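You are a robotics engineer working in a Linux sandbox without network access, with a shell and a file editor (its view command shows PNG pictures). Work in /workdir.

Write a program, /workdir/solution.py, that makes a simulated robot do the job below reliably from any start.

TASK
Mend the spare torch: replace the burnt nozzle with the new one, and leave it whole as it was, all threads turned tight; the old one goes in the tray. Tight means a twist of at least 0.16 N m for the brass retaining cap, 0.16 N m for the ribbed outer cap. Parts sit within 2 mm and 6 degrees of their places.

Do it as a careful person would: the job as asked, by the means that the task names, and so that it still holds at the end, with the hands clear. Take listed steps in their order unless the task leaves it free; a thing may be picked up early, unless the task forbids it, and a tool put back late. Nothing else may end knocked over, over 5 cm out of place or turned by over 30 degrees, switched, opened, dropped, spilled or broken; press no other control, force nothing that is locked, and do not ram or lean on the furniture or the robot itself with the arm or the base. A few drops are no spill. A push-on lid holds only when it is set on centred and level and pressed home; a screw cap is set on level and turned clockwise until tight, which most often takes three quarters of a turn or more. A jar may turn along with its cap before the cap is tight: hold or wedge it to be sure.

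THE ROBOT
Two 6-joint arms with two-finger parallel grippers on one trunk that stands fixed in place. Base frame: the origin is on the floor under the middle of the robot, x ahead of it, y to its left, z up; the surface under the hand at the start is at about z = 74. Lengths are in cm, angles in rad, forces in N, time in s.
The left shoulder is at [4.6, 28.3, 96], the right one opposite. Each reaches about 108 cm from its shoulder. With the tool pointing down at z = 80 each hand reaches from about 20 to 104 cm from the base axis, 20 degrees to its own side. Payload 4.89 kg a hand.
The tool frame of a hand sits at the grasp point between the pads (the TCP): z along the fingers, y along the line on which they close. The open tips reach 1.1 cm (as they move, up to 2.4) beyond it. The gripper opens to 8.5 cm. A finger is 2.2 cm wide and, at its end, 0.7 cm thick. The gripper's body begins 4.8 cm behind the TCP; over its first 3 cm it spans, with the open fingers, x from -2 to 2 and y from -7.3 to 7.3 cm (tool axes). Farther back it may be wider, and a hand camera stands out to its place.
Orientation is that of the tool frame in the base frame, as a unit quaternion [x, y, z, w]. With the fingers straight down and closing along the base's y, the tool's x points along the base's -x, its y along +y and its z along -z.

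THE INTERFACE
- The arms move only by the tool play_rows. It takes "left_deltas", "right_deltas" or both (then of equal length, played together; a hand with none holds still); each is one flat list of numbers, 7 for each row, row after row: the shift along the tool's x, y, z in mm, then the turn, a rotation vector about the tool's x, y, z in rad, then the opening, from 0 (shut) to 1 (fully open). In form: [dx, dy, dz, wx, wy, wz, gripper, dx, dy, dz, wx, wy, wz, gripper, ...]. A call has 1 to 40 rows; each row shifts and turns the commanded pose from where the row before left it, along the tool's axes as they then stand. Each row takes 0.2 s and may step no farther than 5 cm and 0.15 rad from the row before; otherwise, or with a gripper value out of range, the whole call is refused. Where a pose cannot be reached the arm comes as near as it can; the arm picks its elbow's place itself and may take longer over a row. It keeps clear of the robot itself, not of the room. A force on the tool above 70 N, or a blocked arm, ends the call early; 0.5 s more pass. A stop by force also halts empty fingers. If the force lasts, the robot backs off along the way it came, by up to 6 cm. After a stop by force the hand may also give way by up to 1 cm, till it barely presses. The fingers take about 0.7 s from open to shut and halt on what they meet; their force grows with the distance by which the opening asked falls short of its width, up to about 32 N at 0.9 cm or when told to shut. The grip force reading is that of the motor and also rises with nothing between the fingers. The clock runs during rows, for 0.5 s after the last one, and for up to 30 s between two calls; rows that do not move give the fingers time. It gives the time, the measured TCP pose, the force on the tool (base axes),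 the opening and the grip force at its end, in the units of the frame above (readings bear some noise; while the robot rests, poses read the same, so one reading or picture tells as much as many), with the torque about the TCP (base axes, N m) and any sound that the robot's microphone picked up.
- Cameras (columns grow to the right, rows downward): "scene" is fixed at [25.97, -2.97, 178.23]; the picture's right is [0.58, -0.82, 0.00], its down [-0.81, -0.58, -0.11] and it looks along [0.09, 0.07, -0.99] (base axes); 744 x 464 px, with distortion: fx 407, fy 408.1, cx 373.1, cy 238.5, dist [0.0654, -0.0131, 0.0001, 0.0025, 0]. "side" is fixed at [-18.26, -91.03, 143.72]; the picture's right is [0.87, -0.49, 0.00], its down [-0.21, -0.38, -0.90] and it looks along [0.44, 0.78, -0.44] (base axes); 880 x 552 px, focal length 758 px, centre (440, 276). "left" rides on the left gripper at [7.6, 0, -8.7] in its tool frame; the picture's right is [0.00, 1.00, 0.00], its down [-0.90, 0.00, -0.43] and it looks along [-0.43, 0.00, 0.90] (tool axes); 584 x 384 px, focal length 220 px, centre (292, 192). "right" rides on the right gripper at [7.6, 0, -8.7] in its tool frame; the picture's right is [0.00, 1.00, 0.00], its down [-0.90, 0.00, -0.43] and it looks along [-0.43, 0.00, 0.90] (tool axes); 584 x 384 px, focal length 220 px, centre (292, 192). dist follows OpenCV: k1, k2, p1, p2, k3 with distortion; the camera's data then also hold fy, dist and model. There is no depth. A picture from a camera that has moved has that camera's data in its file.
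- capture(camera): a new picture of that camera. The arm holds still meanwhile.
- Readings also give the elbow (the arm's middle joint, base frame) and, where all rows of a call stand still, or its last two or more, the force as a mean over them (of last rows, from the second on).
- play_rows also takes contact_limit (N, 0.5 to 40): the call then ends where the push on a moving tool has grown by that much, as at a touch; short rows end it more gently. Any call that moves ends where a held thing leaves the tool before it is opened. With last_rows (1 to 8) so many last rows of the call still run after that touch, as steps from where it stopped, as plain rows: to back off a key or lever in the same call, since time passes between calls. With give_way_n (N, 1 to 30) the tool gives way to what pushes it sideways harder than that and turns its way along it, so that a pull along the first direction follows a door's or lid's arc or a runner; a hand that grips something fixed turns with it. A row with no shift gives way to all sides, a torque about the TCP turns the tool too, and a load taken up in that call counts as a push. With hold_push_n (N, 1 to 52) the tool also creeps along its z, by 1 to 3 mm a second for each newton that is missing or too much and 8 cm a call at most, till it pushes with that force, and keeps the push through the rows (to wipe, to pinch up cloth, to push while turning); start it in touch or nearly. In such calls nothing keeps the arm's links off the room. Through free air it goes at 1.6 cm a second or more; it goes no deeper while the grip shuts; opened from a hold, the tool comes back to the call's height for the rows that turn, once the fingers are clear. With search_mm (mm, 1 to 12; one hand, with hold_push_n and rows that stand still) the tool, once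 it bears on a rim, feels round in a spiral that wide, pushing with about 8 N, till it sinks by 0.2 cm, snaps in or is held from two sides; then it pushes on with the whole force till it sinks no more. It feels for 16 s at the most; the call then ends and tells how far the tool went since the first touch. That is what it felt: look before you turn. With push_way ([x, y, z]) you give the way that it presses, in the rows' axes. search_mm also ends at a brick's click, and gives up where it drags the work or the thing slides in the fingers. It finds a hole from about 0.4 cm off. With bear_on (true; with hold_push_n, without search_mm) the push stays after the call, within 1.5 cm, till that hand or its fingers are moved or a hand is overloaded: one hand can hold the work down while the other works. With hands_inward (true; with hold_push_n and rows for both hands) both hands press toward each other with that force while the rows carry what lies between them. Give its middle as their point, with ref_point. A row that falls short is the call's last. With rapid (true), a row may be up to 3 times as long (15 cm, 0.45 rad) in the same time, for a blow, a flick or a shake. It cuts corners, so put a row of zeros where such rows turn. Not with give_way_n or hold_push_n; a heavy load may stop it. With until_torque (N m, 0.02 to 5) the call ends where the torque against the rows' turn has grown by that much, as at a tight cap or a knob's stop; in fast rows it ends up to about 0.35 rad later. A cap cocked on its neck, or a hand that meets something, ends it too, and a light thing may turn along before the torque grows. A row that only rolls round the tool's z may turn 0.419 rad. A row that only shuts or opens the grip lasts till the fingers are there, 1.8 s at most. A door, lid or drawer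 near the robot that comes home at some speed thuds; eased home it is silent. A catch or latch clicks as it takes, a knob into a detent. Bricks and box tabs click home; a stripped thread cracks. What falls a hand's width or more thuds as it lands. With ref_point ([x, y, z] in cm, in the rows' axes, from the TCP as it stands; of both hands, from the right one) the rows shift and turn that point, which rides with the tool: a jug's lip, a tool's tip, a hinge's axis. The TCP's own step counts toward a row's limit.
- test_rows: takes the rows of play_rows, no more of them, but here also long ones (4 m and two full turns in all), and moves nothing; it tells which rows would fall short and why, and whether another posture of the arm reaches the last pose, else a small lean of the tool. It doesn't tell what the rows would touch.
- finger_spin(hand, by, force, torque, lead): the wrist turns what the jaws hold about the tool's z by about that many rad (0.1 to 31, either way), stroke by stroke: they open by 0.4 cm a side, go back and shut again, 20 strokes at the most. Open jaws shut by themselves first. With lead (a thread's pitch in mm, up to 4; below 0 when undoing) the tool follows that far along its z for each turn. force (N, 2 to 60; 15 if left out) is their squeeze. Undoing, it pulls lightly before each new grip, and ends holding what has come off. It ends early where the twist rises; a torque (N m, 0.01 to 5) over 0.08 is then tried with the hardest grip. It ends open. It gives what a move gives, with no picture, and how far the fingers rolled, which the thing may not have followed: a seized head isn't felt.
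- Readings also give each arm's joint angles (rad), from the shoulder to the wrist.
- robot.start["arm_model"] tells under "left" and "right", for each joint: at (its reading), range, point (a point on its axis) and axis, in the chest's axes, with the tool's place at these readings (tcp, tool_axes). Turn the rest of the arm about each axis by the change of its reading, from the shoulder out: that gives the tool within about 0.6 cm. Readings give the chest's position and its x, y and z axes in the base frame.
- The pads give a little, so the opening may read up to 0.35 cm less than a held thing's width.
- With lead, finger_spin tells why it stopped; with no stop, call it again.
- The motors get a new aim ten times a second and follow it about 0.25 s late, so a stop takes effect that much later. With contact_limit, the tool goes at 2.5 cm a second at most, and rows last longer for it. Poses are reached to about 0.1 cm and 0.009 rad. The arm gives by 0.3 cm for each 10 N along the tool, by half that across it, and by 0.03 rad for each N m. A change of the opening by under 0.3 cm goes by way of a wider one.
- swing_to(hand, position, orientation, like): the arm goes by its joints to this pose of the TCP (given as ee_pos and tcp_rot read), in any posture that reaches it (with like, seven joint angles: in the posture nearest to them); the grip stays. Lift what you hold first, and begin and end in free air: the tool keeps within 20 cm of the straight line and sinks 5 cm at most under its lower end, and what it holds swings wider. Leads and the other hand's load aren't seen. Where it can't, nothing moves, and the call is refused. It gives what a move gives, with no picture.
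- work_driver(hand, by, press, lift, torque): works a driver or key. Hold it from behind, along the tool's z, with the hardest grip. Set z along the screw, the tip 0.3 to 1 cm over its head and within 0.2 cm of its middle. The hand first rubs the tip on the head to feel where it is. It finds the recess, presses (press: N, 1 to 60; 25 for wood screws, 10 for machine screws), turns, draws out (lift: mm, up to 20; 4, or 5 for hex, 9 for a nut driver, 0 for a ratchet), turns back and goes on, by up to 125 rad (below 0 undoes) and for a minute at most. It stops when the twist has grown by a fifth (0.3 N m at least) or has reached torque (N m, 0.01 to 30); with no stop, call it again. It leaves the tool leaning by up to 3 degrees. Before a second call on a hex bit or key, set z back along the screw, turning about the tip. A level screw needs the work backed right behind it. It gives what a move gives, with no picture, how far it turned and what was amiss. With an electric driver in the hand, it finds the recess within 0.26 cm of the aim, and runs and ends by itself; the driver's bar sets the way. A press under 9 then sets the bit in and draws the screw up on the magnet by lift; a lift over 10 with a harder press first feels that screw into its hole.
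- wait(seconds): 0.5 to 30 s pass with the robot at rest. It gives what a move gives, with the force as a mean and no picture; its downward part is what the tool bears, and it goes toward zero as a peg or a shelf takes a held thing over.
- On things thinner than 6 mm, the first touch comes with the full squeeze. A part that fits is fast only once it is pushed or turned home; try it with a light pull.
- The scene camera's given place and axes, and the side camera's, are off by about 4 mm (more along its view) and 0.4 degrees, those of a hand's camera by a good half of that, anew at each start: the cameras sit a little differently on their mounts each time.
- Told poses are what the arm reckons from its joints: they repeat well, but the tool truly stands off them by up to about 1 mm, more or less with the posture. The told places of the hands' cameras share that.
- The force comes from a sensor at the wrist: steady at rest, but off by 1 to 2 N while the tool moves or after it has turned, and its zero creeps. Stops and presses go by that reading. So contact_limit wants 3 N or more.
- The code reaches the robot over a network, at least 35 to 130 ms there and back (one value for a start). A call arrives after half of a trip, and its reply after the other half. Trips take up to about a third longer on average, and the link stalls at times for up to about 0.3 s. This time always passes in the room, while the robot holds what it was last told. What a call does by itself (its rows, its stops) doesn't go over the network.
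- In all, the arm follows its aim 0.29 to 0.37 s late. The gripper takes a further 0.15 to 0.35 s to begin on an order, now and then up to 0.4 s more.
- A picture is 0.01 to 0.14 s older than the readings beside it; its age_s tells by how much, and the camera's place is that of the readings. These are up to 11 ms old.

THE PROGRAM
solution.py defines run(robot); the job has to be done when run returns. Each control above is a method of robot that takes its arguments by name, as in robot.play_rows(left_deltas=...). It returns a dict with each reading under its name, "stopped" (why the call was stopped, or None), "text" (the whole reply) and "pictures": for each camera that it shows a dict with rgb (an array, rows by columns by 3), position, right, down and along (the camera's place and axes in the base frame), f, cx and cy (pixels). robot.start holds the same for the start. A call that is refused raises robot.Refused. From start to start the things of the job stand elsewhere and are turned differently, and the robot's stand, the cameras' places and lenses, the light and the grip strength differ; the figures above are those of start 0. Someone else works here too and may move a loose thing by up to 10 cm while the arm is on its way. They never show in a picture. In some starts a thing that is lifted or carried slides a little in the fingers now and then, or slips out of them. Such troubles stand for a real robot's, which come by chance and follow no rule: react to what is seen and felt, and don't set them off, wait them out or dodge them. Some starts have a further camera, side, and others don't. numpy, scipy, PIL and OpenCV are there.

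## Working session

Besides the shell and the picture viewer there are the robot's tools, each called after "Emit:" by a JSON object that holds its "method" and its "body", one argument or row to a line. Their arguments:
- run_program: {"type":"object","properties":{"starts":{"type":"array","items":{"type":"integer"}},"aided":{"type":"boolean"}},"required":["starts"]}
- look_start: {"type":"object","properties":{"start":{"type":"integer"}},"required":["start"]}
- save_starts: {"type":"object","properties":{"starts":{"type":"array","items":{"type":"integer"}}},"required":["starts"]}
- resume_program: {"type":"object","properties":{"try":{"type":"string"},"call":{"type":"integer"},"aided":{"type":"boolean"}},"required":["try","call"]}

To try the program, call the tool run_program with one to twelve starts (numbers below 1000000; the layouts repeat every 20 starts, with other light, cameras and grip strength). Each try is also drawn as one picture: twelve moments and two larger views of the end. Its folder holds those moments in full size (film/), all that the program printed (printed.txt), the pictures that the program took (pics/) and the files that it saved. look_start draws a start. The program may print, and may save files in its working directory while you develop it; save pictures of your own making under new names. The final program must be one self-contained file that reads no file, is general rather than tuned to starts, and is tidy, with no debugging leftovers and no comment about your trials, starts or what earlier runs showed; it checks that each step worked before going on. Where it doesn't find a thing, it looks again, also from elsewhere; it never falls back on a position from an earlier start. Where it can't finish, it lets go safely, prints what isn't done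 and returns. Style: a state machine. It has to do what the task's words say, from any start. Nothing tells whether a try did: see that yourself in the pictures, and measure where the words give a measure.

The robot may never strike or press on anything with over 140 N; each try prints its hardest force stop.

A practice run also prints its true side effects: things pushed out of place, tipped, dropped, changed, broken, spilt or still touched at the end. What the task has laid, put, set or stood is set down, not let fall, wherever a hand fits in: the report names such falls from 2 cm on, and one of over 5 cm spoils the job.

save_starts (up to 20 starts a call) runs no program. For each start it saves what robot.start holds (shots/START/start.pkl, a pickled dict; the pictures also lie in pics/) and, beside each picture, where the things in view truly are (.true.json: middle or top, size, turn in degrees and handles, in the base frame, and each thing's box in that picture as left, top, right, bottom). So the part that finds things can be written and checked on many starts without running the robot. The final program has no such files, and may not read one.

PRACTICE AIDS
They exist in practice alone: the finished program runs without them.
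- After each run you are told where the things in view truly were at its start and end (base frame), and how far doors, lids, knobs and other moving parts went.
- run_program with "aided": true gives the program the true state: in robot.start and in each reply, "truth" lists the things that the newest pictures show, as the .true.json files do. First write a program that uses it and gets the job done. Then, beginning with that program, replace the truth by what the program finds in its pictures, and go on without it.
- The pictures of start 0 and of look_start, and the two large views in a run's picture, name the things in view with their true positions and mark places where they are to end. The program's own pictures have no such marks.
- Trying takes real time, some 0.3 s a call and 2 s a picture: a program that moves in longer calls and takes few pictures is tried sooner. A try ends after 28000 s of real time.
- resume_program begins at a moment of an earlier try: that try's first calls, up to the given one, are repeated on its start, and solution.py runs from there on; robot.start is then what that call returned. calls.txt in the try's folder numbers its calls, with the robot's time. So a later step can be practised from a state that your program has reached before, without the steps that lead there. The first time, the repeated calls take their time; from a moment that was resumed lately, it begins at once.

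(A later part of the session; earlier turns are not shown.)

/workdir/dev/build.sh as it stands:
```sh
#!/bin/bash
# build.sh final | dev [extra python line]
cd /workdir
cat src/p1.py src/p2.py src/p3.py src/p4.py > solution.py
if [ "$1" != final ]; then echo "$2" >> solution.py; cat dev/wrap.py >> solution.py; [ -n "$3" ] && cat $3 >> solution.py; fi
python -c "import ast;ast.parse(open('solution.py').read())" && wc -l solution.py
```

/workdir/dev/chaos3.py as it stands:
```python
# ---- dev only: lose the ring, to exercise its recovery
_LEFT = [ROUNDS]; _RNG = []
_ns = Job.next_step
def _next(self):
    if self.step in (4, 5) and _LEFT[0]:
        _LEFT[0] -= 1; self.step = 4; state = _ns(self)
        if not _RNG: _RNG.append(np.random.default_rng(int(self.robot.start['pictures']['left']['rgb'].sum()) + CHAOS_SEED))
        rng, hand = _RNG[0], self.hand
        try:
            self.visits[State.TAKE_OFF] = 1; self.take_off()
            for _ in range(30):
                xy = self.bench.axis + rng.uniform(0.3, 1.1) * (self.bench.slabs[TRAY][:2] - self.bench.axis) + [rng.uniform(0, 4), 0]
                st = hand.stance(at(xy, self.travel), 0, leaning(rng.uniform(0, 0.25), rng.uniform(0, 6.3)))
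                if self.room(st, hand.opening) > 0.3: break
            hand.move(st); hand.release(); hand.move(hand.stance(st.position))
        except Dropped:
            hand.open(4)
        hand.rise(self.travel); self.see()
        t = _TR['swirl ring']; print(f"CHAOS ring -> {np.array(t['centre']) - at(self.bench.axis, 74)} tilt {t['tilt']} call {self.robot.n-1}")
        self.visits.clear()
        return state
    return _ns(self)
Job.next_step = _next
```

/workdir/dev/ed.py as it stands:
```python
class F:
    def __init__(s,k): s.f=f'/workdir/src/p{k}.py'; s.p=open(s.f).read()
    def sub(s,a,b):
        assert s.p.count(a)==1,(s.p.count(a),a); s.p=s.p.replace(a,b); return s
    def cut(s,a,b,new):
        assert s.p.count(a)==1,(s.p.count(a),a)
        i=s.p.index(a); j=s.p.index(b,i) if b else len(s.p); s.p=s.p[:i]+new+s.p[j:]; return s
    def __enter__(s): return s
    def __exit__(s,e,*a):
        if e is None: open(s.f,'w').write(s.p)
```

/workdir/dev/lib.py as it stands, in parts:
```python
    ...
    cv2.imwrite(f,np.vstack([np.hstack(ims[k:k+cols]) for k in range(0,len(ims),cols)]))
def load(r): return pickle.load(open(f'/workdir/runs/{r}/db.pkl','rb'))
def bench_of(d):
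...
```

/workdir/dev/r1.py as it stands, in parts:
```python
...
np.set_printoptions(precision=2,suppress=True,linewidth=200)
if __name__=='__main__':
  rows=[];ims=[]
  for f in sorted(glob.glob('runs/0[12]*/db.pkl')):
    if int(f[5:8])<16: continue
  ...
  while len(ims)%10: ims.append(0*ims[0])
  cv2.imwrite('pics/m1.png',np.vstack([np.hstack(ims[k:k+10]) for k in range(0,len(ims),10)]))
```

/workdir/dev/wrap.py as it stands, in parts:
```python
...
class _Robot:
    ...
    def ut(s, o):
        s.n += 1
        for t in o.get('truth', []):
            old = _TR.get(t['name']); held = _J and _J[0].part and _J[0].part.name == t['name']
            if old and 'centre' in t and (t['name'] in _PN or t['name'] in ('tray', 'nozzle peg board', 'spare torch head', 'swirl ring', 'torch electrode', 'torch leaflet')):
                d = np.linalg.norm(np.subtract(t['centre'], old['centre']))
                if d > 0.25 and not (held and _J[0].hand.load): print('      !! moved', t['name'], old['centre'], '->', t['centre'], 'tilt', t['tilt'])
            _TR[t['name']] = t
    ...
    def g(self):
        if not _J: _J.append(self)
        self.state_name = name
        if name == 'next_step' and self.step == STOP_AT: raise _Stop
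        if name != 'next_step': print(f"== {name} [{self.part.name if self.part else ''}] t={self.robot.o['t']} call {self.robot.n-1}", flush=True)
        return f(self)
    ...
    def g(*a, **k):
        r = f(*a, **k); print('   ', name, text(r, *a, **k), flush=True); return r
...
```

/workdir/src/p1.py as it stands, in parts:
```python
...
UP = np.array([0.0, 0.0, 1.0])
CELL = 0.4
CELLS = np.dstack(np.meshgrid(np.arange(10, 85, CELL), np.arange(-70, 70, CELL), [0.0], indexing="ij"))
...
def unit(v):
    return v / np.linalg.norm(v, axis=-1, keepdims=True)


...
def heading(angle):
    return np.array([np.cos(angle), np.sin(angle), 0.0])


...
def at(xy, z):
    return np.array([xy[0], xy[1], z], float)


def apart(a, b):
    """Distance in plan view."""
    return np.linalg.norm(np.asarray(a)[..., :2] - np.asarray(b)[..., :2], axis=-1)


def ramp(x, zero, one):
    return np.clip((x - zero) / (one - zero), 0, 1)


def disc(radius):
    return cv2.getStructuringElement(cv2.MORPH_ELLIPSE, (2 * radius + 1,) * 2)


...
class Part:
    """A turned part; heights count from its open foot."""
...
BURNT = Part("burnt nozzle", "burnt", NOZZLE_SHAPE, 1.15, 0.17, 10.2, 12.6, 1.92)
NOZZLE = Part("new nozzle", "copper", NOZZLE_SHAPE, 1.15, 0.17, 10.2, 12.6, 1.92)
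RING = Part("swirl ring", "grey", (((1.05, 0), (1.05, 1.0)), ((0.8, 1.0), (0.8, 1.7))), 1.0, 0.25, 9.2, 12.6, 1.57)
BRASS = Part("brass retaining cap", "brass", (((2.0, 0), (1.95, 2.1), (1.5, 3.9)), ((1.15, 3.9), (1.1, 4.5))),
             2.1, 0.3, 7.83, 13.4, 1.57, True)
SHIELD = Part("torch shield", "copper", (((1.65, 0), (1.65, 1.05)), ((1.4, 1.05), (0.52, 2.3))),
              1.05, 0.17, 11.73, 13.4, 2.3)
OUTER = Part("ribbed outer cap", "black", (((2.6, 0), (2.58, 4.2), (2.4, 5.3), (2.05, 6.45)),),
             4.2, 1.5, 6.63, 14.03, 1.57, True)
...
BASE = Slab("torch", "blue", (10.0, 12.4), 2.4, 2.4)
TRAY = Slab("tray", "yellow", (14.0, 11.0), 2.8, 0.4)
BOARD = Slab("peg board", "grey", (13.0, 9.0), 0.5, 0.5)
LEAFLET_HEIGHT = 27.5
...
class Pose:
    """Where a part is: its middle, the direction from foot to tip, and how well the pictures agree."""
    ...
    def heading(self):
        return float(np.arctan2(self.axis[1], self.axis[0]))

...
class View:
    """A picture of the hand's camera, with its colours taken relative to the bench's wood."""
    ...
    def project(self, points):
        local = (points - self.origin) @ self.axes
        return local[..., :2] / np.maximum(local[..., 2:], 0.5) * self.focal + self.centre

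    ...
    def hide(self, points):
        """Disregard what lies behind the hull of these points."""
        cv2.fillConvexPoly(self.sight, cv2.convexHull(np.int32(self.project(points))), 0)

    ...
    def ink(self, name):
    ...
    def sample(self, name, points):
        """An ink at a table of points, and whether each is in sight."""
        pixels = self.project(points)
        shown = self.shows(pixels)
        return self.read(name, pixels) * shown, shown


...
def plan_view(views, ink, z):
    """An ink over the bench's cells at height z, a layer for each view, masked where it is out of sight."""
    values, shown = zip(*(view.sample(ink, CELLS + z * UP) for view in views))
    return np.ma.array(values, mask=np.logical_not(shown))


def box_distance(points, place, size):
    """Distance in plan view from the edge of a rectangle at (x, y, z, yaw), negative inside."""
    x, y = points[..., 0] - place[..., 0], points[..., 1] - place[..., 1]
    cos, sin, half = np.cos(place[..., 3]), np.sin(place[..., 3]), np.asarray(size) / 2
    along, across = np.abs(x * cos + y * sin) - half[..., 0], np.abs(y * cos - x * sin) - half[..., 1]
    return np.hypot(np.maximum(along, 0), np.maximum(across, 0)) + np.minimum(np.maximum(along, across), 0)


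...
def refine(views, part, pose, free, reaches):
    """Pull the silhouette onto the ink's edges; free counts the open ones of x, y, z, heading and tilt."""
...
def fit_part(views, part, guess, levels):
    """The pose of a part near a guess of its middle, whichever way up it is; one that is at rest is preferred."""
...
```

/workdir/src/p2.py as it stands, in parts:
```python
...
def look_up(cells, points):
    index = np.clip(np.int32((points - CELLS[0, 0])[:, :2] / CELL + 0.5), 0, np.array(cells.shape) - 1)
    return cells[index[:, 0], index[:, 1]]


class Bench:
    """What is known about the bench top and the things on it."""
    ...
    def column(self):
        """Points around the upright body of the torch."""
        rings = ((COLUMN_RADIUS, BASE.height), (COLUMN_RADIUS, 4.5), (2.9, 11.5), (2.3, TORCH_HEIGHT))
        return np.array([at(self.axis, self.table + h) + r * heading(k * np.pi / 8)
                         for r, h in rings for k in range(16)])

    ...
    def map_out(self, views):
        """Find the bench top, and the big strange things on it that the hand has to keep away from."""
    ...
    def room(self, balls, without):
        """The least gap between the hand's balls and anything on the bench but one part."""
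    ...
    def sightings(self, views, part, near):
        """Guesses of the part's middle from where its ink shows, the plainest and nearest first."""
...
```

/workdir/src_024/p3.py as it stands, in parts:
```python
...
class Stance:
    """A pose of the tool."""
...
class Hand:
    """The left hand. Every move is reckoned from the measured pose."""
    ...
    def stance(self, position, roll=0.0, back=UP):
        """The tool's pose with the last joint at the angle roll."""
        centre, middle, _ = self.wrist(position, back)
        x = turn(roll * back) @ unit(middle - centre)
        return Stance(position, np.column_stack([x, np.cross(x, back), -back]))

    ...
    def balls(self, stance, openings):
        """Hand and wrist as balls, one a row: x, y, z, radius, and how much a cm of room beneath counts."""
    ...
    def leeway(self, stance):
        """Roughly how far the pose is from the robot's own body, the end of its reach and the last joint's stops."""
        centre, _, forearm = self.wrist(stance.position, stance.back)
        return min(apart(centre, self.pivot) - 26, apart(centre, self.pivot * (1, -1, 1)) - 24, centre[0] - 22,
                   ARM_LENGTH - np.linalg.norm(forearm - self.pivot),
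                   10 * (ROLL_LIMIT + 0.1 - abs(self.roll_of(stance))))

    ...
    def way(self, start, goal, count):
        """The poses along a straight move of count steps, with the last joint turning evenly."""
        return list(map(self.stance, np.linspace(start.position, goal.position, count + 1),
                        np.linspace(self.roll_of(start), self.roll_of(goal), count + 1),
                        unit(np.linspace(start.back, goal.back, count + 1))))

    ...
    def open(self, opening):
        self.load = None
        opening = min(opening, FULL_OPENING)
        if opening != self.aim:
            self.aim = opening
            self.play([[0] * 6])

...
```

View /workdir/runs/029_start1011/film.png

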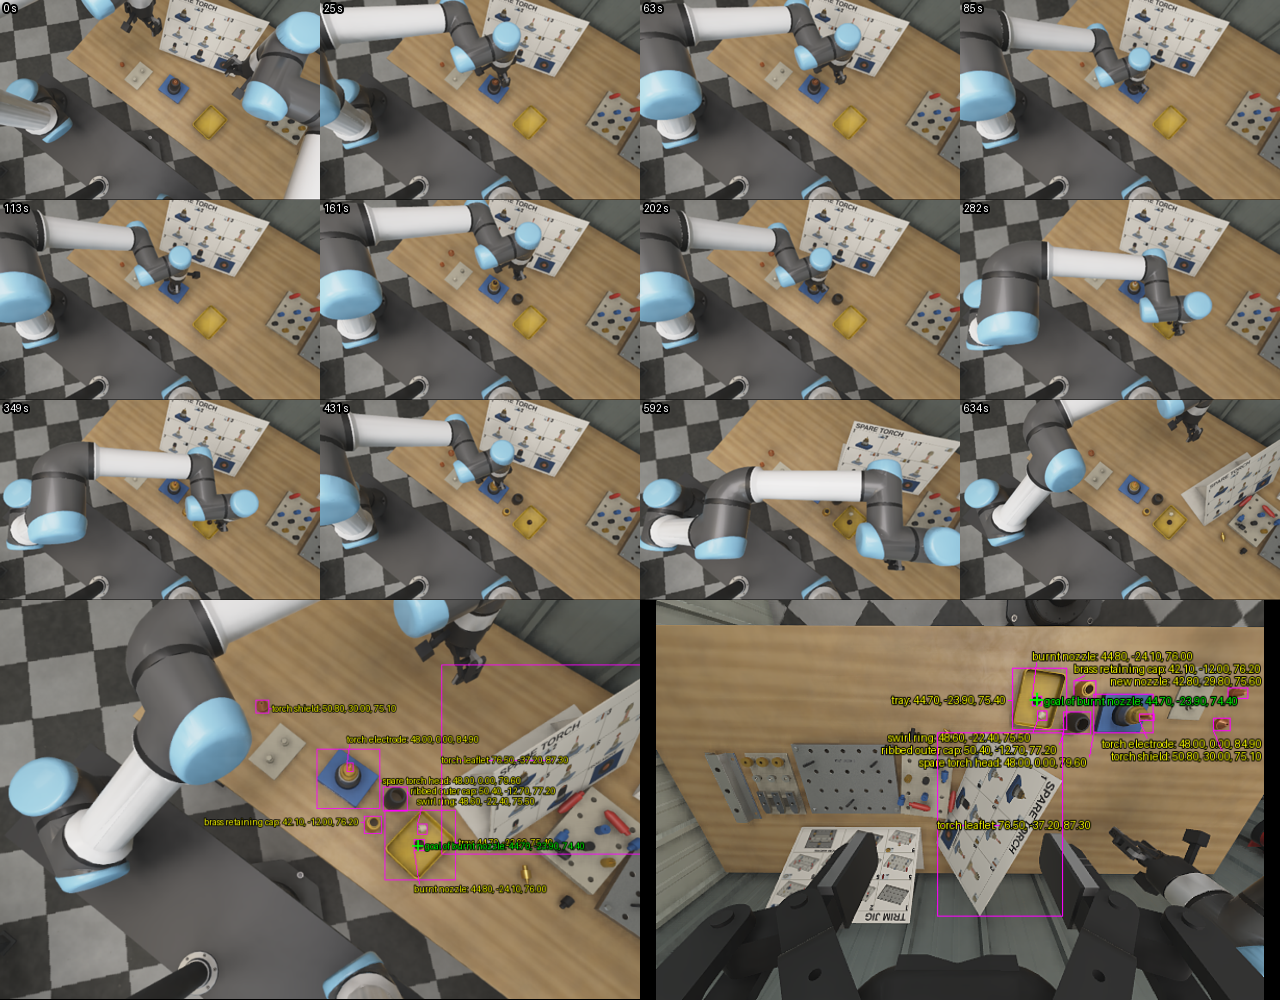

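```bash
cd /workdir && cat > dev/r4.py <<'E'
import sys,json; sys.path.insert(0,'dev')
from r1 import *
SL={s.name:s for s in (BASE,TRAY,BOARD)}
def replay(r,upto=None,first_only=False):
    """bench maps after each overview"""
    db=pickle.load(open(f'runs/{r}/db.pkl','rb'))[:upto]; b=Bench(); k=1; out=[]
    while k+4<len(db):
        if all(d['p'][2]>105 and d['p'][2]<107 for d in db[k:k+4]):
            b.table=db[k]['table']; b.slabs={SL[n]:p for n,p in db[k+4]['slabs'].items()}
            vs=[View(d['pic'],d['open'],d['mount'],d['wood']) for d in db[k:k+4]]
            for v in vs: v.hide(b.column())
            b.map_out(vs); yield k,b,vs,db; k+=4
            if first_only: return
        else: k+=1
def corners(t):
    a=np.radians(t['yaw']); return np.array([np.array(t['centre'])+i*t['size'][0]/2*heading(a)+j*t['size'][1]/2*heading(a+np.pi/2) for i,j in ((1,1),(1,-1),(-1,-1),(-1,1))])
if __name__=='__main__':
    ims=[]
    for r,upto in (('029_start1011',66),('029_start1013',99)):
        row=[]
        for k,b,vs,db in replay(r,upto):
            t=db[0]['truth']['torch leaflet']
            im=np.dstack([np.uint8(b.open_air<0)*200,np.uint8(b.inland>0)*140,np.uint8(255*plan_view(vs,'grey',74.85).min(0).filled(0))]).copy()
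            c=(corners(t)[:,:2]-CELLS[0,0,:2])/CELL; cv2.polylines(im,[np.int32(c[:,::-1])],True,(255,255,255)); row.append(im[::-1,::-1])
        print(r,t,len(row)); ims.append(np.hstack([row[0],row[-1],cv2.resize(db[upto-3]['pic']['rgb'][...,::-1],(286,188))]))
    cv2.imwrite('pics/m1.png',cv2.resize(np.vstack(ims),None,fx=1.3,fy=1.3))
E
python dev/r4.py
```

```text
029_start1011 {'name': 'torch leaflet', 'centre': [76.1, 1.5, 87.3], 'size': [42.0, 19.3, 26.5], 'yaw': -75.0, 'tilt': 0, 'foot_top_z': [74.0, 100.5]} 3
029_start1013 {'name': 'torch leaflet', 'centre': [64.3, -8.8, 87.3], 'size': [42.0, 19.3, 26.5], 'yaw': -78.0, 'tilt': 0, 'foot_top_z': [74.0, 100.5]} 5
```

View /workdir/pics/m1.png

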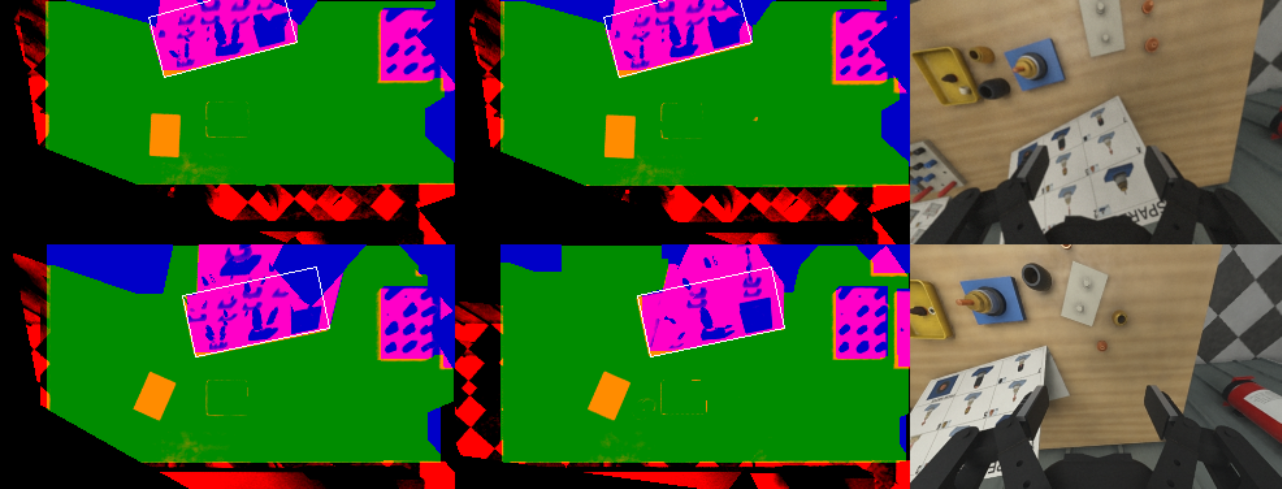

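```bash
cd /workdir && cat > dev/r5.py <<'E'
import sys,json; sys.path.insert(0,'dev')
from r4 import *
ims=[]
for s in range(20):
    fs=glob.glob(f'shots/{s}/pics/*side.png')
    if not fs: continue
    f=fs[0]; j=json.load(open(f[:-3]+'json')); tj=json.load(open(f[:-3]+'true.json')); tj=tj if isinstance(tj,list) else next(v for v in tj.values() if isinstance(v,list))
    t=next((x for x in tj if x['name']=='torch leaflet'),None)
    if not t: continue
    im=cv2.imread(f); A=np.column_stack([j[k] for k in ('right','down','along')])
    def pr(p): l=(p-j['position'])@A; return l[:2]/l[2]*j['f']+[j['cx'],j['cy']]
    c=corners(t); n=heading(np.radians(t['yaw'])+np.pi/2); x,y=np.int32(pr(np.array(t['centre'])))
    im=cv2.resize(np.pad(im,((200,200),(200,200),(0,0)))[y+90:y+310,x+80:x+320],None,fx=1.75,fy=1.75,interpolation=cv2.INTER_CUBIC)
    for k in (1,2):
        for sl,col in ((0.25,(255,0,0)),(0.364,(0,200,0)),(0.47,(0,200,255)),(0.62,(0,0,255))):
            p=(pr(at(c[k],100.5)+n*sl*26.5)-[x-120,y-110])*1.75; cv2.circle(im,tuple(np.int32(p)),3,col,-1)
        cv2.circle(im,tuple(np.int32((pr(at(c[k],74))-[x-120,y-110])*1.75)),3,(255,0,255),-1)
    ims.append(im)
cv2.imwrite('pics/m1.png',np.hstack(ims[:3]))
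E
python dev/r5.py
```

```text
(no output)
```

View /workdir/pics/m1.png

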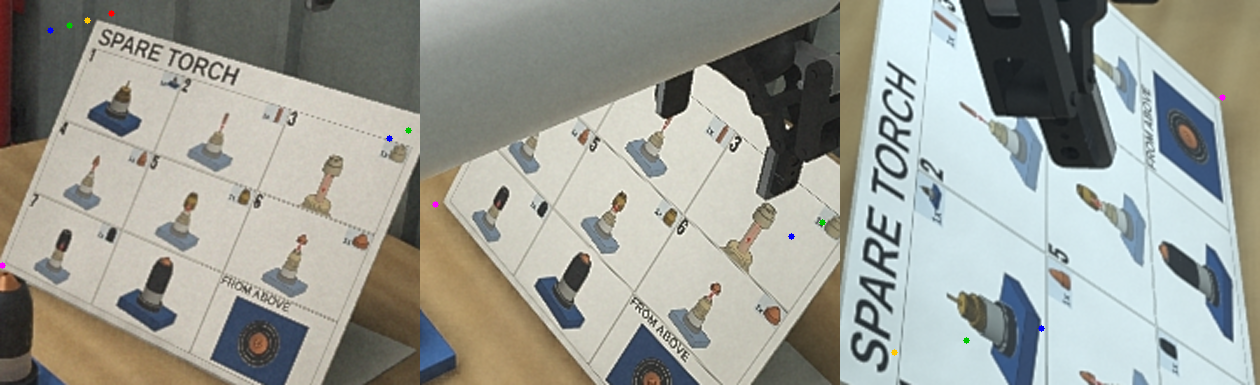

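```bash
cd /workdir && cat > dev/r6.py <<'E'
import sys,json; sys.path.insert(0,'dev')
from r4 import *
def hand_for(s):
    st=pickle.load(open(f'shots/{s%20}/start.pkl','rb'))
    return Hand(types.SimpleNamespace(start=st))
def true_gap(balls,t,slope=0.577):
    a=np.radians(t['yaw']); u,n=heading(a),heading(a+np.pi/2); foot=at(t['centre'],74)-n*t['size'][1]/2
    up=unit(UP+slope*n); L=26.5/up[2]; d=balls[:,:3]-foot
    q=foot+np.outer(np.clip(d@u,-21,21),u)+np.outer(np.clip(d@up,0,L),up)
    dist=np.linalg.norm(balls[:,:3]-q,axis=1); behind=(d@n>slope*d[:,2])&(abs(d@u)<21)&(d[:,2]<26.5)&(d@n<19.3)
    return np.where(behind,-dist,dist)-balls[:,3]
if __name__=='__main__':
  for r,upto in (('029_start1011',67),('029_start1013',100)):
    for k,b,vs,db in replay(r,upto+1): pass
    t=db[0]['truth']['torch leaflet']; h=hand_for(int(r[9:]))
    A,B=(Stance(d['p'],d['R']) for d in db[upto-1:upto+1])
    for st in h.way(A,B,12):
        bl=h.balls(st,[8.5]); g=true_gap(bl,t); print(r,st.position,f"model {b.room(bl,None):.1f} true {g.min():.1f} ball {g.argmin()} {bl[g.argmin()]}")
E
python dev/r6.py
```

```text
029_start1011 [69.83 27.31 92.01] model 2.6 true 0.6 ball 6 [70.48 22.69 91.26  0.35 10.  ]
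029_start1011 [69.52 25.63 92.01] model 2.3 true 0.6 ball 6 [70.05 21.   91.25  0.35 10.  ]
029_start1011 [69.22 23.95 92.  ] model 2.6 true 1.3 ball 6 [69.63 19.31 91.24  0.35 10.  ]
029_start1011 [68.91 22.27 92.  ] model 3.0 true 2.1 ball 6 [69.2  17.62 91.23  0.35 10.  ]
029_start1011 [68.6  20.59 91.99] model 3.4 true 2.8 ball 6 [68.77 15.93 91.22  0.35 10.  ]
029_start1011 [68.29 18.91 91.98] model 3.2 true 1.5 ball 13 [69.73 23.35 91.24  0.35 10.  ]
029_start1011 [67.98 17.23 91.98] model 2.9 true 0.9 ball 13 [69.54 21.63 91.24  0.35 10.  ]
029_start1011 [67.68 15.55 91.98] model 2.6 true 1.4 ball 13 [69.34 19.91 91.23  0.35 10.  ]
029_start1011 [67.37 13.87 91.97] model 3.0 true 2.0 ball 13 [69.14 18.18 91.23  0.35 10.  ]
029_start1011 [67.06 12.19 91.97] model 3.0 true 2.5 ball 13 [68.94 16.46 91.23  0.35 10.  ]
029_start1011 [66.75 10.51 91.96] model 3.4 true 3.1 ball 13 [68.74 14.73 91.23  0.35 10.  ]
029_start1011 [66.45  8.83 91.95] model 3.4 true 3.7 ball 13 [68.54 13.   91.23  0.35 10.  ]
029_start1011 [66.14  7.15 91.95] model 3.9 true 4.2 ball 13 [68.33 11.27 91.22  0.35 10.  ]
029_start1013 [60.56 17.24 91.98] model 1.5 true 0.4 ball 9 [60.09 12.39 92.78  0.6  10.  ]
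029_start1013 [59.94 15.64 91.99] model 1.5 true 0.3 ball 6 [59.63 10.99 91.24  0.35 10.  ]
029_start1013 [59.31 14.04 91.99] model 2.2 true 1.2 ball 6 [58.87  9.4  91.24  0.35 10.  ]
029_start1013 [58.69 12.43 92.  ] model 3.0 true 2.2 ball 6 [58.11  7.81 91.25  0.35 10.  ]
029_start1013 [58.06 10.83 92.  ] model 3.4 true 2.8 ball 13 [60.2  14.97 91.23  0.35 10.  ]
029_start1013 [57.44  9.23 92.01] model 2.6 true 1.2 ball 13 [59.69 13.31 91.24  0.35 10.  ]
029_start1013 [56.81  7.63 92.02] model 2.1 true 0.6 ball 13 [59.18 11.64 91.24  0.35 10.  ]
029_start1013 [56.19  6.03 92.02] model 2.2 true 1.3 ball 13 [58.67  9.97 91.25  0.35 10.  ]
029_start1013 [55.56  4.43 92.03] model 2.6 true 2.0 ball 13 [58.16  8.29 91.25  0.35 10.  ]
029_start1013 [54.94  2.82 92.03] model 3.4 true 2.8 ball 13 [57.64  6.62 91.26  0.35 10.  ]
029_start1013 [54.31  1.22 92.04] model 3.8 true 3.5 ball 13 [57.12  4.94 91.26  0.35 10.  ]
029_start1013 [53.69 -0.38 92.04] model 4.2 true 4.3 ball 13 [56.6   3.26 91.27  0.35 10.  ]
029_start1013 [53.06 -1.98 92.05] model 5.0 true 5.0 ball 13 [56.07  1.58 91.27  0.35 10.  ]
```

```bash
cd /workdir && cat > dev/r7.py <<'E'
import sys,json; sys.path.insert(0,'dev')
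from r6 import *
for r,upto in (('029_start1011',67),('029_start1013',100),('029_start1007',None)):
    db=pickle.load(open(f'runs/{r}/db.pkl','rb'))[:upto]; t=db[0]['truth']['torch leaflet']
    a=np.radians(t['yaw']); u,n=heading(a),heading(a+np.pi/2); c=at(t['centre'],74)-n*t['size'][1]/2-21*u
    vs=[View(d['pic'],d['open'],d['mount'],d['wood']) for d in db[16:] if d['open']>8]
    vs=[v for v in vs if (v.origin-c)@u<2]
    res=[]
    for sl,d0 in product(np.arange(0.42,0.7,0.01),np.arange(-1,1.1,0.2)):
        e=c+n*d0+np.outer(np.arange(1,26,0.5),UP+sl*n); tot=cnt=0
        for v in vs:
            i,si=v.sample('wood',(e+0.25*u)[None]); o,so=v.sample('wood',(e-0.25*u)[None]); tot+=((o-i)*(si&so)).sum(); cnt+=(si&so).sum()
        res.append((tot/cnt,sl,d0,cnt))
    print(r,len(vs),np.array(max(res)))
E
python dev/r7.py
cat > dev/r8.py <<'E'
import sys,json,re; sys.path.insert(0,'dev')
from r6 import *
out={}
for f in sorted(glob.glob('runs/0[12]*/db.pkl')):
    r=f.split('/')[1]; n=int(r[9:])
    if not 16<=int(r[:3])<=22 or n%20 in out: continue
    g=next(replay(r,8,True),None)
    if not g or 'torch leaflet' not in g[3][5]['truth']: continue
    out[n%20]=(r,g[1].open_air,g[1].inland,g[1].slabs[BASE],g[1].slabs[TRAY],g[3][5]['truth']['torch leaflet'])
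pickle.dump(out,open('dev/maps.pkl','wb')); print(sorted(out))
E
python dev/r8.py
```

```text
029_start1011 12 [  0.38   0.58  -0.2  169.  ]
029_start1013 34 [  0.23   0.58  -0.2  643.  ]
029_start1007 62 [  0.19   0.58   0.8  642.  ]
[0, 1, 2, 3, 4, 5, 6, 7, 8, 9, 10, 11, 12, 13, 14, 15, 16, 17, 18, 19]
```

```bash
cd /workdir && cat > dev/r9.py <<'E'
import sys,json,re; sys.path.insert(0,'dev')
from r6 import *
M=pickle.load(open('dev/maps.pkl','rb')); rng=np.random.default_rng(0)
def model(oa,bl,s,a,b,top):
    c,r=bl[:,:3],bl[:,3]; h=c[:,2]-74
    st=np.max([look_up(oa,c)-a*h,look_up(oa,c-np.outer(h,(s,0,0)))-b*h,h-top],0)
    return (st-1.25*r+0.8).min()
P=[(0.62,0,0.15,27.5),(0.62,0.1,0.25,27.5),(0.62,0.1,0.2,27.5),(0.55,0.1,0.2,27.5),(0.55,0.1,0.15,27.5),(0.5,0.1,0.15,27.5),(0.55,0.15,0.15,27.5),(0.5,0.15,0.15,27.5),(0.55,0.2,0.2,27.5),(0.45,0.12,0.12,27.5)]
D=[];N=[]
for n,(r,oa,inl,base,tray,t) in sorted(M.items()):
    h=hand_for(n)
    for _ in range(2500):
        z=rng.choice([3,8,18,18,20,24]); p=at(np.array(t['centre'][:2])+[rng.uniform(-22,8),rng.uniform(-35,35)],74+z)
        st=h.stance(p,0 if z>10 else rng.uniform(-2.6,2.6))
        if h.leeway(st)<0: continue
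        bl=h.balls(st,[8.5 if z>10 else 4]); g=true_gap(bl,t).min()-0.2
        if -4<g<6: D.append([z,g]+[model(oa,bl,*q) for q in P])
    def look(place):
        w=at(place,94)
        for _ in range(3): w=at(place,94)-7.6*h.stance(w).axes[:,0]
        return h.balls(h.stance(w),[8.5])
    N.append([[model(oa,bl,*q) for q in P]+[true_gap(bl,t).min()] for bl in (look(base),look(tray),h.balls(h.stance(at(tray,77)),[4]))])
D=np.array(D);N=np.array(N); hi=D[:,0]>10
for k,q in enumerate(P):
    m=D[:,2+k]; print(q,'aloft least true gap at model>=1.0: %.1f  >=0.5: %.1f | low >=1: %.1f >=-0.1: %.1f | usable of true>3: %.2f'%(D[hi&(m>=1),1].min(),D[hi&(m>=.5),1].min(),D[~hi&(m>=1),1].min(),D[~hi&(m>=-.1),1].min(),(m[D[:,1]>3]>1).mean()),'nominal',N[:,:,k].min(0))
print(N[:,:,-1].min(0))
E
python dev/r9.py
```

```text
(0.62, 0, 0.15, 27.5) aloft least true gap at model>=1.0: -1.9  >=0.5: -3.9 | low >=1: -1.3 >=-0.1: -3.1 | usable of true>3: 0.96 nominal [9.88 9.88 8.6 ]
(0.62, 0.1, 0.25, 27.5) aloft least true gap at model>=1.0: 0.2  >=0.5: 0.2 | low >=1: -1.1 >=-0.1: -2.5 | usable of true>3: 0.84 nominal [7.95 7.95 8.2 ]
(0.62, 0.1, 0.2, 27.5) aloft least true gap at model>=1.0: -0.1  >=0.5: -1.1 | low >=1: -1.1 >=-0.1: -2.5 | usable of true>3: 0.92 nominal [8.91 8.91 8.55]
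(0.55, 0.1, 0.2, 27.5) aloft least true gap at model>=1.0: 0.6  >=0.5: 0.2 | low >=1: -0.8 >=-0.1: -2.5 | usable of true>3: 0.80 nominal [7.61 7.61 7.88]
(0.55, 0.1, 0.15, 27.5) aloft least true gap at model>=1.0: 0.0  >=0.5: -1.1 | low >=1: -1.3 >=-0.1: -2.5 | usable of true>3: 0.92 nominal [8.68 8.68 8.35]
(0.5, 0.1, 0.15, 27.5) aloft least true gap at model>=1.0: 0.2  >=0.5: 0.1 | low >=1: -1.2 >=-0.1: -2.5 | usable of true>3: 0.83 nominal [7.65 7.65 7.95]
(0.55, 0.15, 0.15, 27.5) aloft least true gap at model>=1.0: 0.0  >=0.5: -1.1 | low >=1: -1.3 >=-0.1: -2.5 | usable of true>3: 0.92 nominal [8.68 8.68 8.35]
(0.5, 0.15, 0.15, 27.5) aloft least true gap at model>=1.0: 0.2  >=0.5: 0.1 | low >=1: -1.2 >=-0.1: -2.5 | usable of true>3: 0.82 nominal [7.65 7.65 7.95]
(0.55, 0.2, 0.2, 27.5) aloft least true gap at model>=1.0: 0.6  >=0.5: 0.2 | low >=1: -0.8 >=-0.1: -2.5 | usable of true>3: 0.79 nominal [7.61 7.61 7.88]
(0.45, 0.12, 0.12, 27.5) aloft least true gap at model>=1.0: 0.2  >=0.5: 0.2 | low >=1: -1.2 >=-0.1: -2.5 | usable of true>3: 0.78 nominal [7.19 6.79 7.84]
[9.63 9.64 7.42]
```

```bash
cd /workdir && sed -i 's/^P=.*/P=[(0.58,0.22,0.22,27.5),(0.58,0.25,0.25,27.5),(0.58,0.28,0.28,27.5),(0.58,0.15,0.25,27.5),(0.58,0.15,0.28,27.5),(0.58,0.12,0.28,27.5)]/' dev/r9.py && python dev/r9.py
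cat > dev/r10.py <<'E'
import sys,json,re; sys.path.insert(0,'dev')
from r6 import *
ims=[]
for r in ('029_start1011','029_start1013','029_start1007'):
    for k,b,vs,db in replay(r):
        if 'swirl' not in db[k]['tag']: continue
        tr=db[k+3]['truth']; c=np.array(tr['swirl ring']['centre'])
        if np.linalg.norm(np.subtract(tr['torch leaflet']['centre'],db[0]['truth']['torch leaflet']['centre']))>1: continue
        if box_distance(c,b.slabs[TRAY],TRAY.size)>0: continue
        row=[]
        for v in vs:
            x,y=np.int32(v.project(c)); pad=lambda a:np.pad(a,((300,300),(300,300),(0,0)))[y+286:y+314,x+286:x+314]
            row.append(np.hstack([pad(v.picture['rgb'][...,::-1]),pad(np.uint8(255*v.ink('grey')*v.sight)[...,None].repeat(3,2))]))
        ims.append(cv2.resize(np.hstack(row),None,fx=3.5,fy=3.5,interpolation=cv2.INTER_NEAREST))
cv2.imwrite('pics/m1.png',np.vstack(ims))
E
python dev/r10.py
```

```text
(0.58, 0.22, 0.22, 27.5) aloft least true gap at model>=1.0: 0.4  >=0.5: 0.2 | low >=1: -0.8 >=-0.1: -2.5 | usable of true>3: 0.81 nominal [7.73 7.52 8.09]
(0.58, 0.25, 0.25, 27.5) aloft least true gap at model>=1.0: 0.8  >=0.5: 0.6 | low >=1: -0.7 >=-0.1: -2.5 | usable of true>3: 0.71 nominal [7.15 6.78 7.8 ]
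(0.58, 0.28, 0.28, 27.5) aloft least true gap at model>=1.0: 1.2  >=0.5: 0.9 | low >=1: -0.7 >=-0.1: -2.5 | usable of true>3: 0.58 nominal [6.44 6.04 7.51]
(0.58, 0.15, 0.25, 27.5) aloft least true gap at model>=1.0: 0.8  >=0.5: 0.6 | low >=1: -0.7 >=-0.1: -2.5 | usable of true>3: 0.71 nominal [7.15 6.78 7.8 ]
(0.58, 0.15, 0.28, 27.5) aloft least true gap at model>=1.0: 1.2  >=0.5: 0.9 | low >=1: -0.7 >=-0.1: -2.5 | usable of true>3: 0.59 nominal [6.44 6.04 7.51]
(0.58, 0.12, 0.28, 27.5) aloft least true gap at model>=1.0: 1.2  >=0.5: 0.9 | low >=1: -0.7 >=-0.1: -2.5 | usable of true>3: 0.59 nominal [6.44 6.04 7.51]
[9.63 9.64 7.42]
```

View /workdir/pics/m1.png

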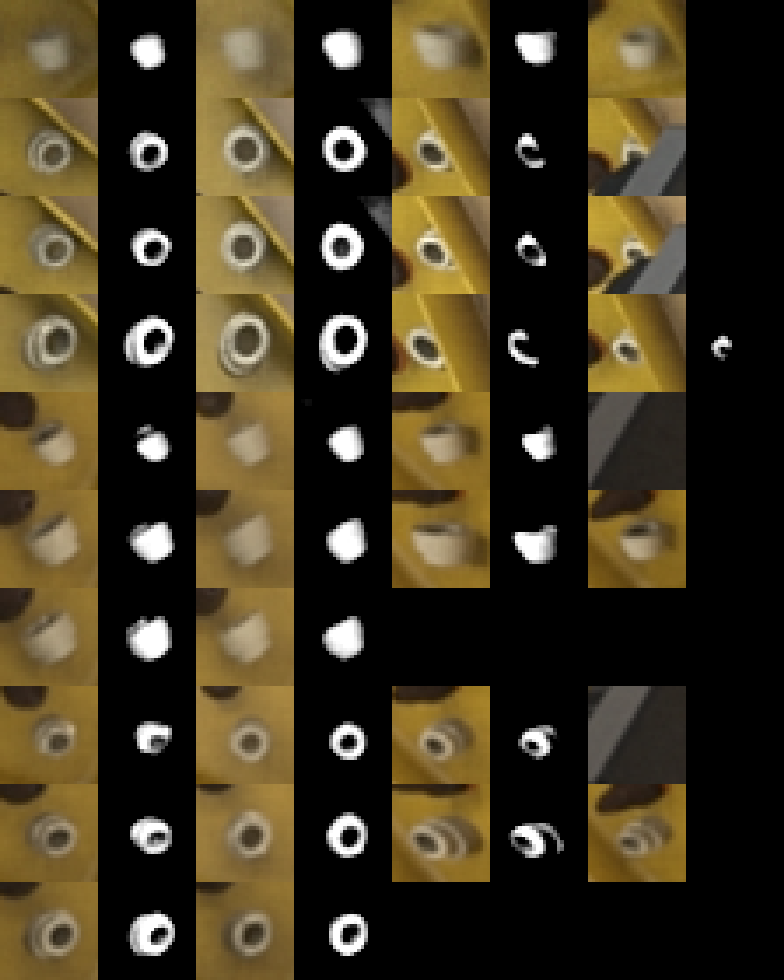

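```bash
cd /workdir && cat > dev/e7.py <<'E'
import sys; sys.path.insert(0,'/workdir/dev')
from ed import F
with F(1) as f:
    f.sub('''    "copper": lambda''','''    "ceramic": lambda r, y, g: ramp(r + y, -0.08, -0.16) * ramp(r + y, -0.55, -0.42) * ramp(g, -0.7, -0.45),
    "copper": lambda''')
    f.sub('''RING = Part("swirl ring", "grey", (((1.05, 0), (1.05, 1.0)), ((0.8, 1.0), (0.8, 1.7))), 1.0, 0.25, 9.2, 12.6, 1.57)''',
          '''RING = Part("swirl ring", "ceramic", (((1.05, 0), (1.05, 1.0)), ((0.8, 1.0), (0.8, 1.7))), 1.0, 0.25, 9.2, 12.6, 1.57)''')
    f.sub('''            self.inks[name] = ink
''','''            elif name == "ceramic":  # only small patches count that are cooler than what is around them, bore and all
                warmth = np.float32(self.tone @ (1, 1, 0))
                around = cv2.morphologyEx(cv2.GaussianBlur(warmth, (0, 0), 1.5), cv2.MORPH_CLOSE, disc(18))
                cool = ramp((around - warmth) / np.maximum(around + 0.22, 0.2), 0.2, 0.8)
                ink = cv2.morphologyEx(cool * cv2.dilate(ink, disc(3)), cv2.MORPH_CLOSE, disc(7))
            self.inks[name] = ink
''')
with F(2) as f:
    f.sub('''        heights = centres[:, 2] - self.table
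        before_front = look_up(self.open_air, centres - np.outer(heights, (0.62, 0, 0))) - 0.15 * heights
        strange = np.max([look_up(self.open_air, centres), before_front, heights - LEAFLET_HEIGHT], 0)
''','''        # Only their footprint is known, so they get a wider berth higher up.
        heights = centres[:, 2] - self.table
        before_front = look_up(self.open_air, centres - np.outer(heights, (0.58, 0, 0)))
        around = np.maximum(look_up(self.open_air, centres), before_front) - 0.28 * heights
        strange = np.maximum(around, heights - LEAFLET_HEIGHT)
''')
E
python dev/e7.py; cat > dev/r11.py <<'E'
import sys,json,re,time; sys.path.insert(0,'dev')
from r6 import *
ims=[]
for r in sys.argv[1:]:
    def moved(d,db): return np.linalg.norm(np.subtract(d['truth']['torch leaflet']['centre'],db[0]['truth']['torch leaflet']['centre']))>1
    for k,b,vs,db in replay(r):
        if 'swirl' not in db[k]['tag'] or moved(db[k+3],db): continue
        tr=db[k+3]['truth']; c=np.array(tr['swirl ring']['centre'])
        b.parts={p:Pose(np.array(tr[p.name]['centre']),UP) for p in (BURNT,NOZZLE,BRASS,SHIELD,OUTER)}
        print(r,k,'sightings off by',[round(float(apart(s,c)),1) for s in islice(b.sightings(vs,RING,b.axis),5)])
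    k=0
    while k+3<len(db):
        if all(d['tag']=='find swirl ring' and d['p'][2]<93 for d in db[k:k+3]) and not moved(db[k+2],db):
            t=db[k+2]['truth']['swirl ring']; c=np.array(t['centre'])
            vs=[View(d['pic'],d['open'],d['mount'],d['wood']) for d in db[k:k+3]]
            for v in vs: v.hide(b.column())
            if apart(db[k]['p'],c)<15:
                p=fit_part(vs,RING,c+[.3,-.3,0],b.levels); f=refine(vs,RING,Pose(p.middle,-p.axis),2,(.4,.3,.25))
                print('   fit',k,p.middle-c,round(np.degrees(p.tilt)),f'{p.match:.2f} flipped {f.match:.2f} true',t['tilt'])
                row=[]
                for v in vs:
                    x,y=np.int32(v.project(c)); pad=lambda a:np.pad(a,((300,300),(300,300),(0,0)))[y+282:y+318,x+282:x+318]
                    row.append(np.hstack([pad(v.picture['rgb'][...,::-1]),pad(np.uint8(255*v.ink('ceramic')*v.sight)[...,None].repeat(3,2))]))
                ims.append(cv2.resize(np.hstack(row),None,fx=2.5,fy=2.5,interpolation=cv2.INTER_CUBIC))
            k+=3
        else: k+=1
if len(ims)%2: ims.append(0*ims[0])
cv2.imwrite('pics/m1.png',np.vstack([np.hstack(ims[k:k+2]) for k in range(0,len(ims),2)]))
E
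python dev/r11.py 029_start1011 029_start1013 029_start1007
```

```text
029_start1011 41 sightings off by [0.2, 17.6, 33.5, 17.0, 6.4]
029_start1011 61 sightings off by [28.3, 28.5, 0.4, 43.3, 17.6]
   fit 45 [-0.05 -0.15  0.03] 0 0.84 flipped 0.84 true 0
   fit 49 [-0.04 -0.08  0.03] 0 0.90 flipped 0.85 true 0
029_start1013 39 sightings off by [0.1, 16.3, 8.4, 17.1, 10.8]
029_start1013 73 sightings off by [22.6, 12.3, 22.6, 0.5, 11.4]
029_start1013 84 sightings off by [22.6, 12.3, 22.6, 0.5, 11.4]
029_start1013 94 sightings off by [12.9, 12.0, 22.6, 29.4, 15.3]
   fit 43 [-0.1  -0.19  0.02] 0 0.90 flipped 0.84 true 0
   fit 49 [-0.05 -0.17  0.02] 0 0.91 flipped 0.82 true 0
   fit 55 [-0.05 -0.09  0.02] 0 0.91 flipped 0.85 true 0
   fit 61 [-0.11 -0.08  0.02] 0 0.91 flipped 0.84 true 0
029_start1007 59 sightings off by [27.5, 0.2, 20.6, 30.0, 16.4]
029_start1007 69 sightings off by [17.2, 20.1, 27.5, 23.2, 0.2]
029_start1007 82 sightings off by [17.2, 14.1, 0.2, 25.4, 22.1]
029_start1007 102 sightings off by [0.2, 20.3, 6.4, 17.5, 12.3]
029_start1007 122 sightings off by [28.4, 0.3, 30.8, 21.4, 17.3]
029_start1007 132 sightings off by [20.9, 24.0, 20.5, 28.4, 0.1]
029_start1007 145 sightings off by [16.6, 0.1, 19.7, 24.2, 10.9]
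   fit 86 [ 0.06 -0.06 -0.1 ] 90 0.90 flipped 0.85 true 90
   fit 90 [ 0.1  -0.14 -0.  ] 0 0.91 flipped 0.83 true 0
   fit 106 [ 0.07 -0.14 -0.1 ] 90 0.91 flipped 0.82 true 90
   fit 110 [ 0.06 -0.09 -0.  ] 0 0.91 flipped 0.83 true 0
   fit 129 [ 0.16 -0.07  0.27] 17 0.95 flipped 0.88 true 0
   fit 155 [ 0.05 -0.16 -0.  ] 0 0.90 flipped 0.89 true 0
```

View /workdir/pics/m1.png

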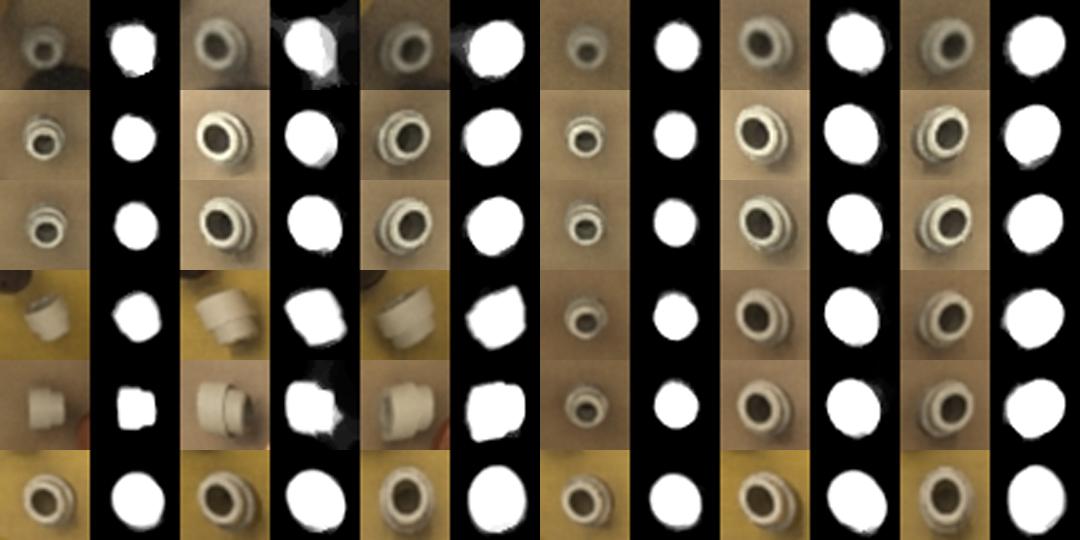

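```bash
cd /workdir && cat > dev/r12.py <<'E'
import sys,json,re,time; sys.path.insert(0,'dev')
from r6 import *
ims=[]
for r,kk in (('029_start1011',61),('029_start1013',73),('029_start1007',69),('029_start1007',82)):
    for k,b,vs,db in replay(r,kk+6): pass
    tr=db[k+3]['truth']; c=np.array(tr['swirl ring']['centre'])
    b.parts={p:Pose(np.array(tr[p.name]['centre']),UP) for p in (BURNT,NOZZLE,BRASS,SHIELD,OUTER)}
    im=np.dstack([np.uint8(255*plan_view(vs,'ceramic',76.85).min(0).filled(0)),np.uint8(b.inland>1.2)*70,np.uint8(255*plan_view(vs,'ceramic',74.85).min(0).filled(0))]).copy()
    im=cv2.resize(im,None,fx=1.8,fy=1.8); px=lambda p:tuple(np.int32(1.8*(p[:2]-CELLS[0,0,:2])/CELL)[::-1])
    for i,s in enumerate(islice(b.sightings(vs,RING,b.axis),5)): cv2.putText(im,' '+str(i),px(s),0,0.45,(255,255,255))
    cv2.circle(im,px(c),10,(0,255,255)); ims.append(im[:290])
cv2.imwrite('pics/m1.png',np.vstack([np.hstack(ims[k:k+2]) for k in range(0,len(ims),2)]))
E
python dev/r12.py
```

```text
(no output)
```

View /workdir/pics/m1.png

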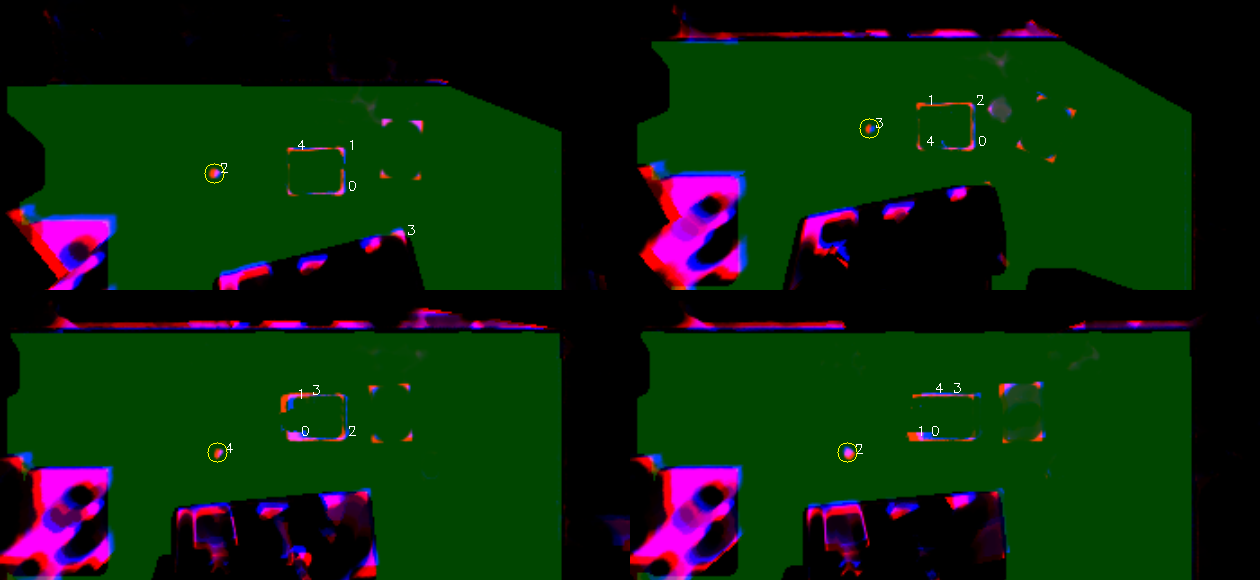

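```bash
cd /workdir && cat > dev/e8.py <<'E'
import sys; sys.path.insert(0,'/workdir/dev')
from ed import F
with F(1) as f:
    f.sub('''                ink = cv2.morphologyEx(cool * cv2.dilate(ink, disc(3)), cv2.MORPH_CLOSE, disc(7))
''','''                ink *= cv2.dilate(self.ink("blue"), disc(3)) < 0.5  # blue blurs into wood by way of grey
                ink = cv2.morphologyEx(cool * cv2.dilate(ink, disc(3)), cv2.MORPH_CLOSE, disc(7))
''')
E
python dev/e8.py; python dev/r11.py 029_start1011 029_start1013 029_start1007 | grep sightings | cut -c10-; dev/build.sh dev "STOP_AT=6; ROUNDS=4; CHAOS_SEED=0" dev/chaos3.py
```

```text
1011 41 sightings off by [0.2, 33.5, 21.7, 24.2, 53.9]
1011 61 sightings off by [0.4, 43.3, 21.9, 21.9, 42.3]
1013 39 sightings off by [0.1, 53.9, 43.2, 45.7, 36.7]
1013 73 sightings off by [0.5, 48.0, 39.3, 19.4, 42.1]
1013 84 sightings off by [0.5, 48.0, 39.6, 31.2, 42.1]
1013 94 sightings off by [29.4, 40.6, 26.2, 48.4, 39.8]
1007 59 sightings off by [0.2, 42.0, 11.3, 30.9, 24.6]
1007 69 sightings off by [0.2, 33.9, 42.8, 31.2, 42.5]
1007 82 sightings off by [0.2, 11.1, 42.8, 13.9, 25.1]
1007 102 sightings off by [0.2, 54.1, 46.9, 27.6, 50.3]
1007 122 sightings off by [0.3, 41.1, 10.9, 23.3, 29.8]
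1007 132 sightings off by [0.1, 35.1, 41.9, 43.2, 30.4]
1007 145 sightings off by [0.1, 10.6, 11.1, 13.3, 41.9]
1603 solution.py
```

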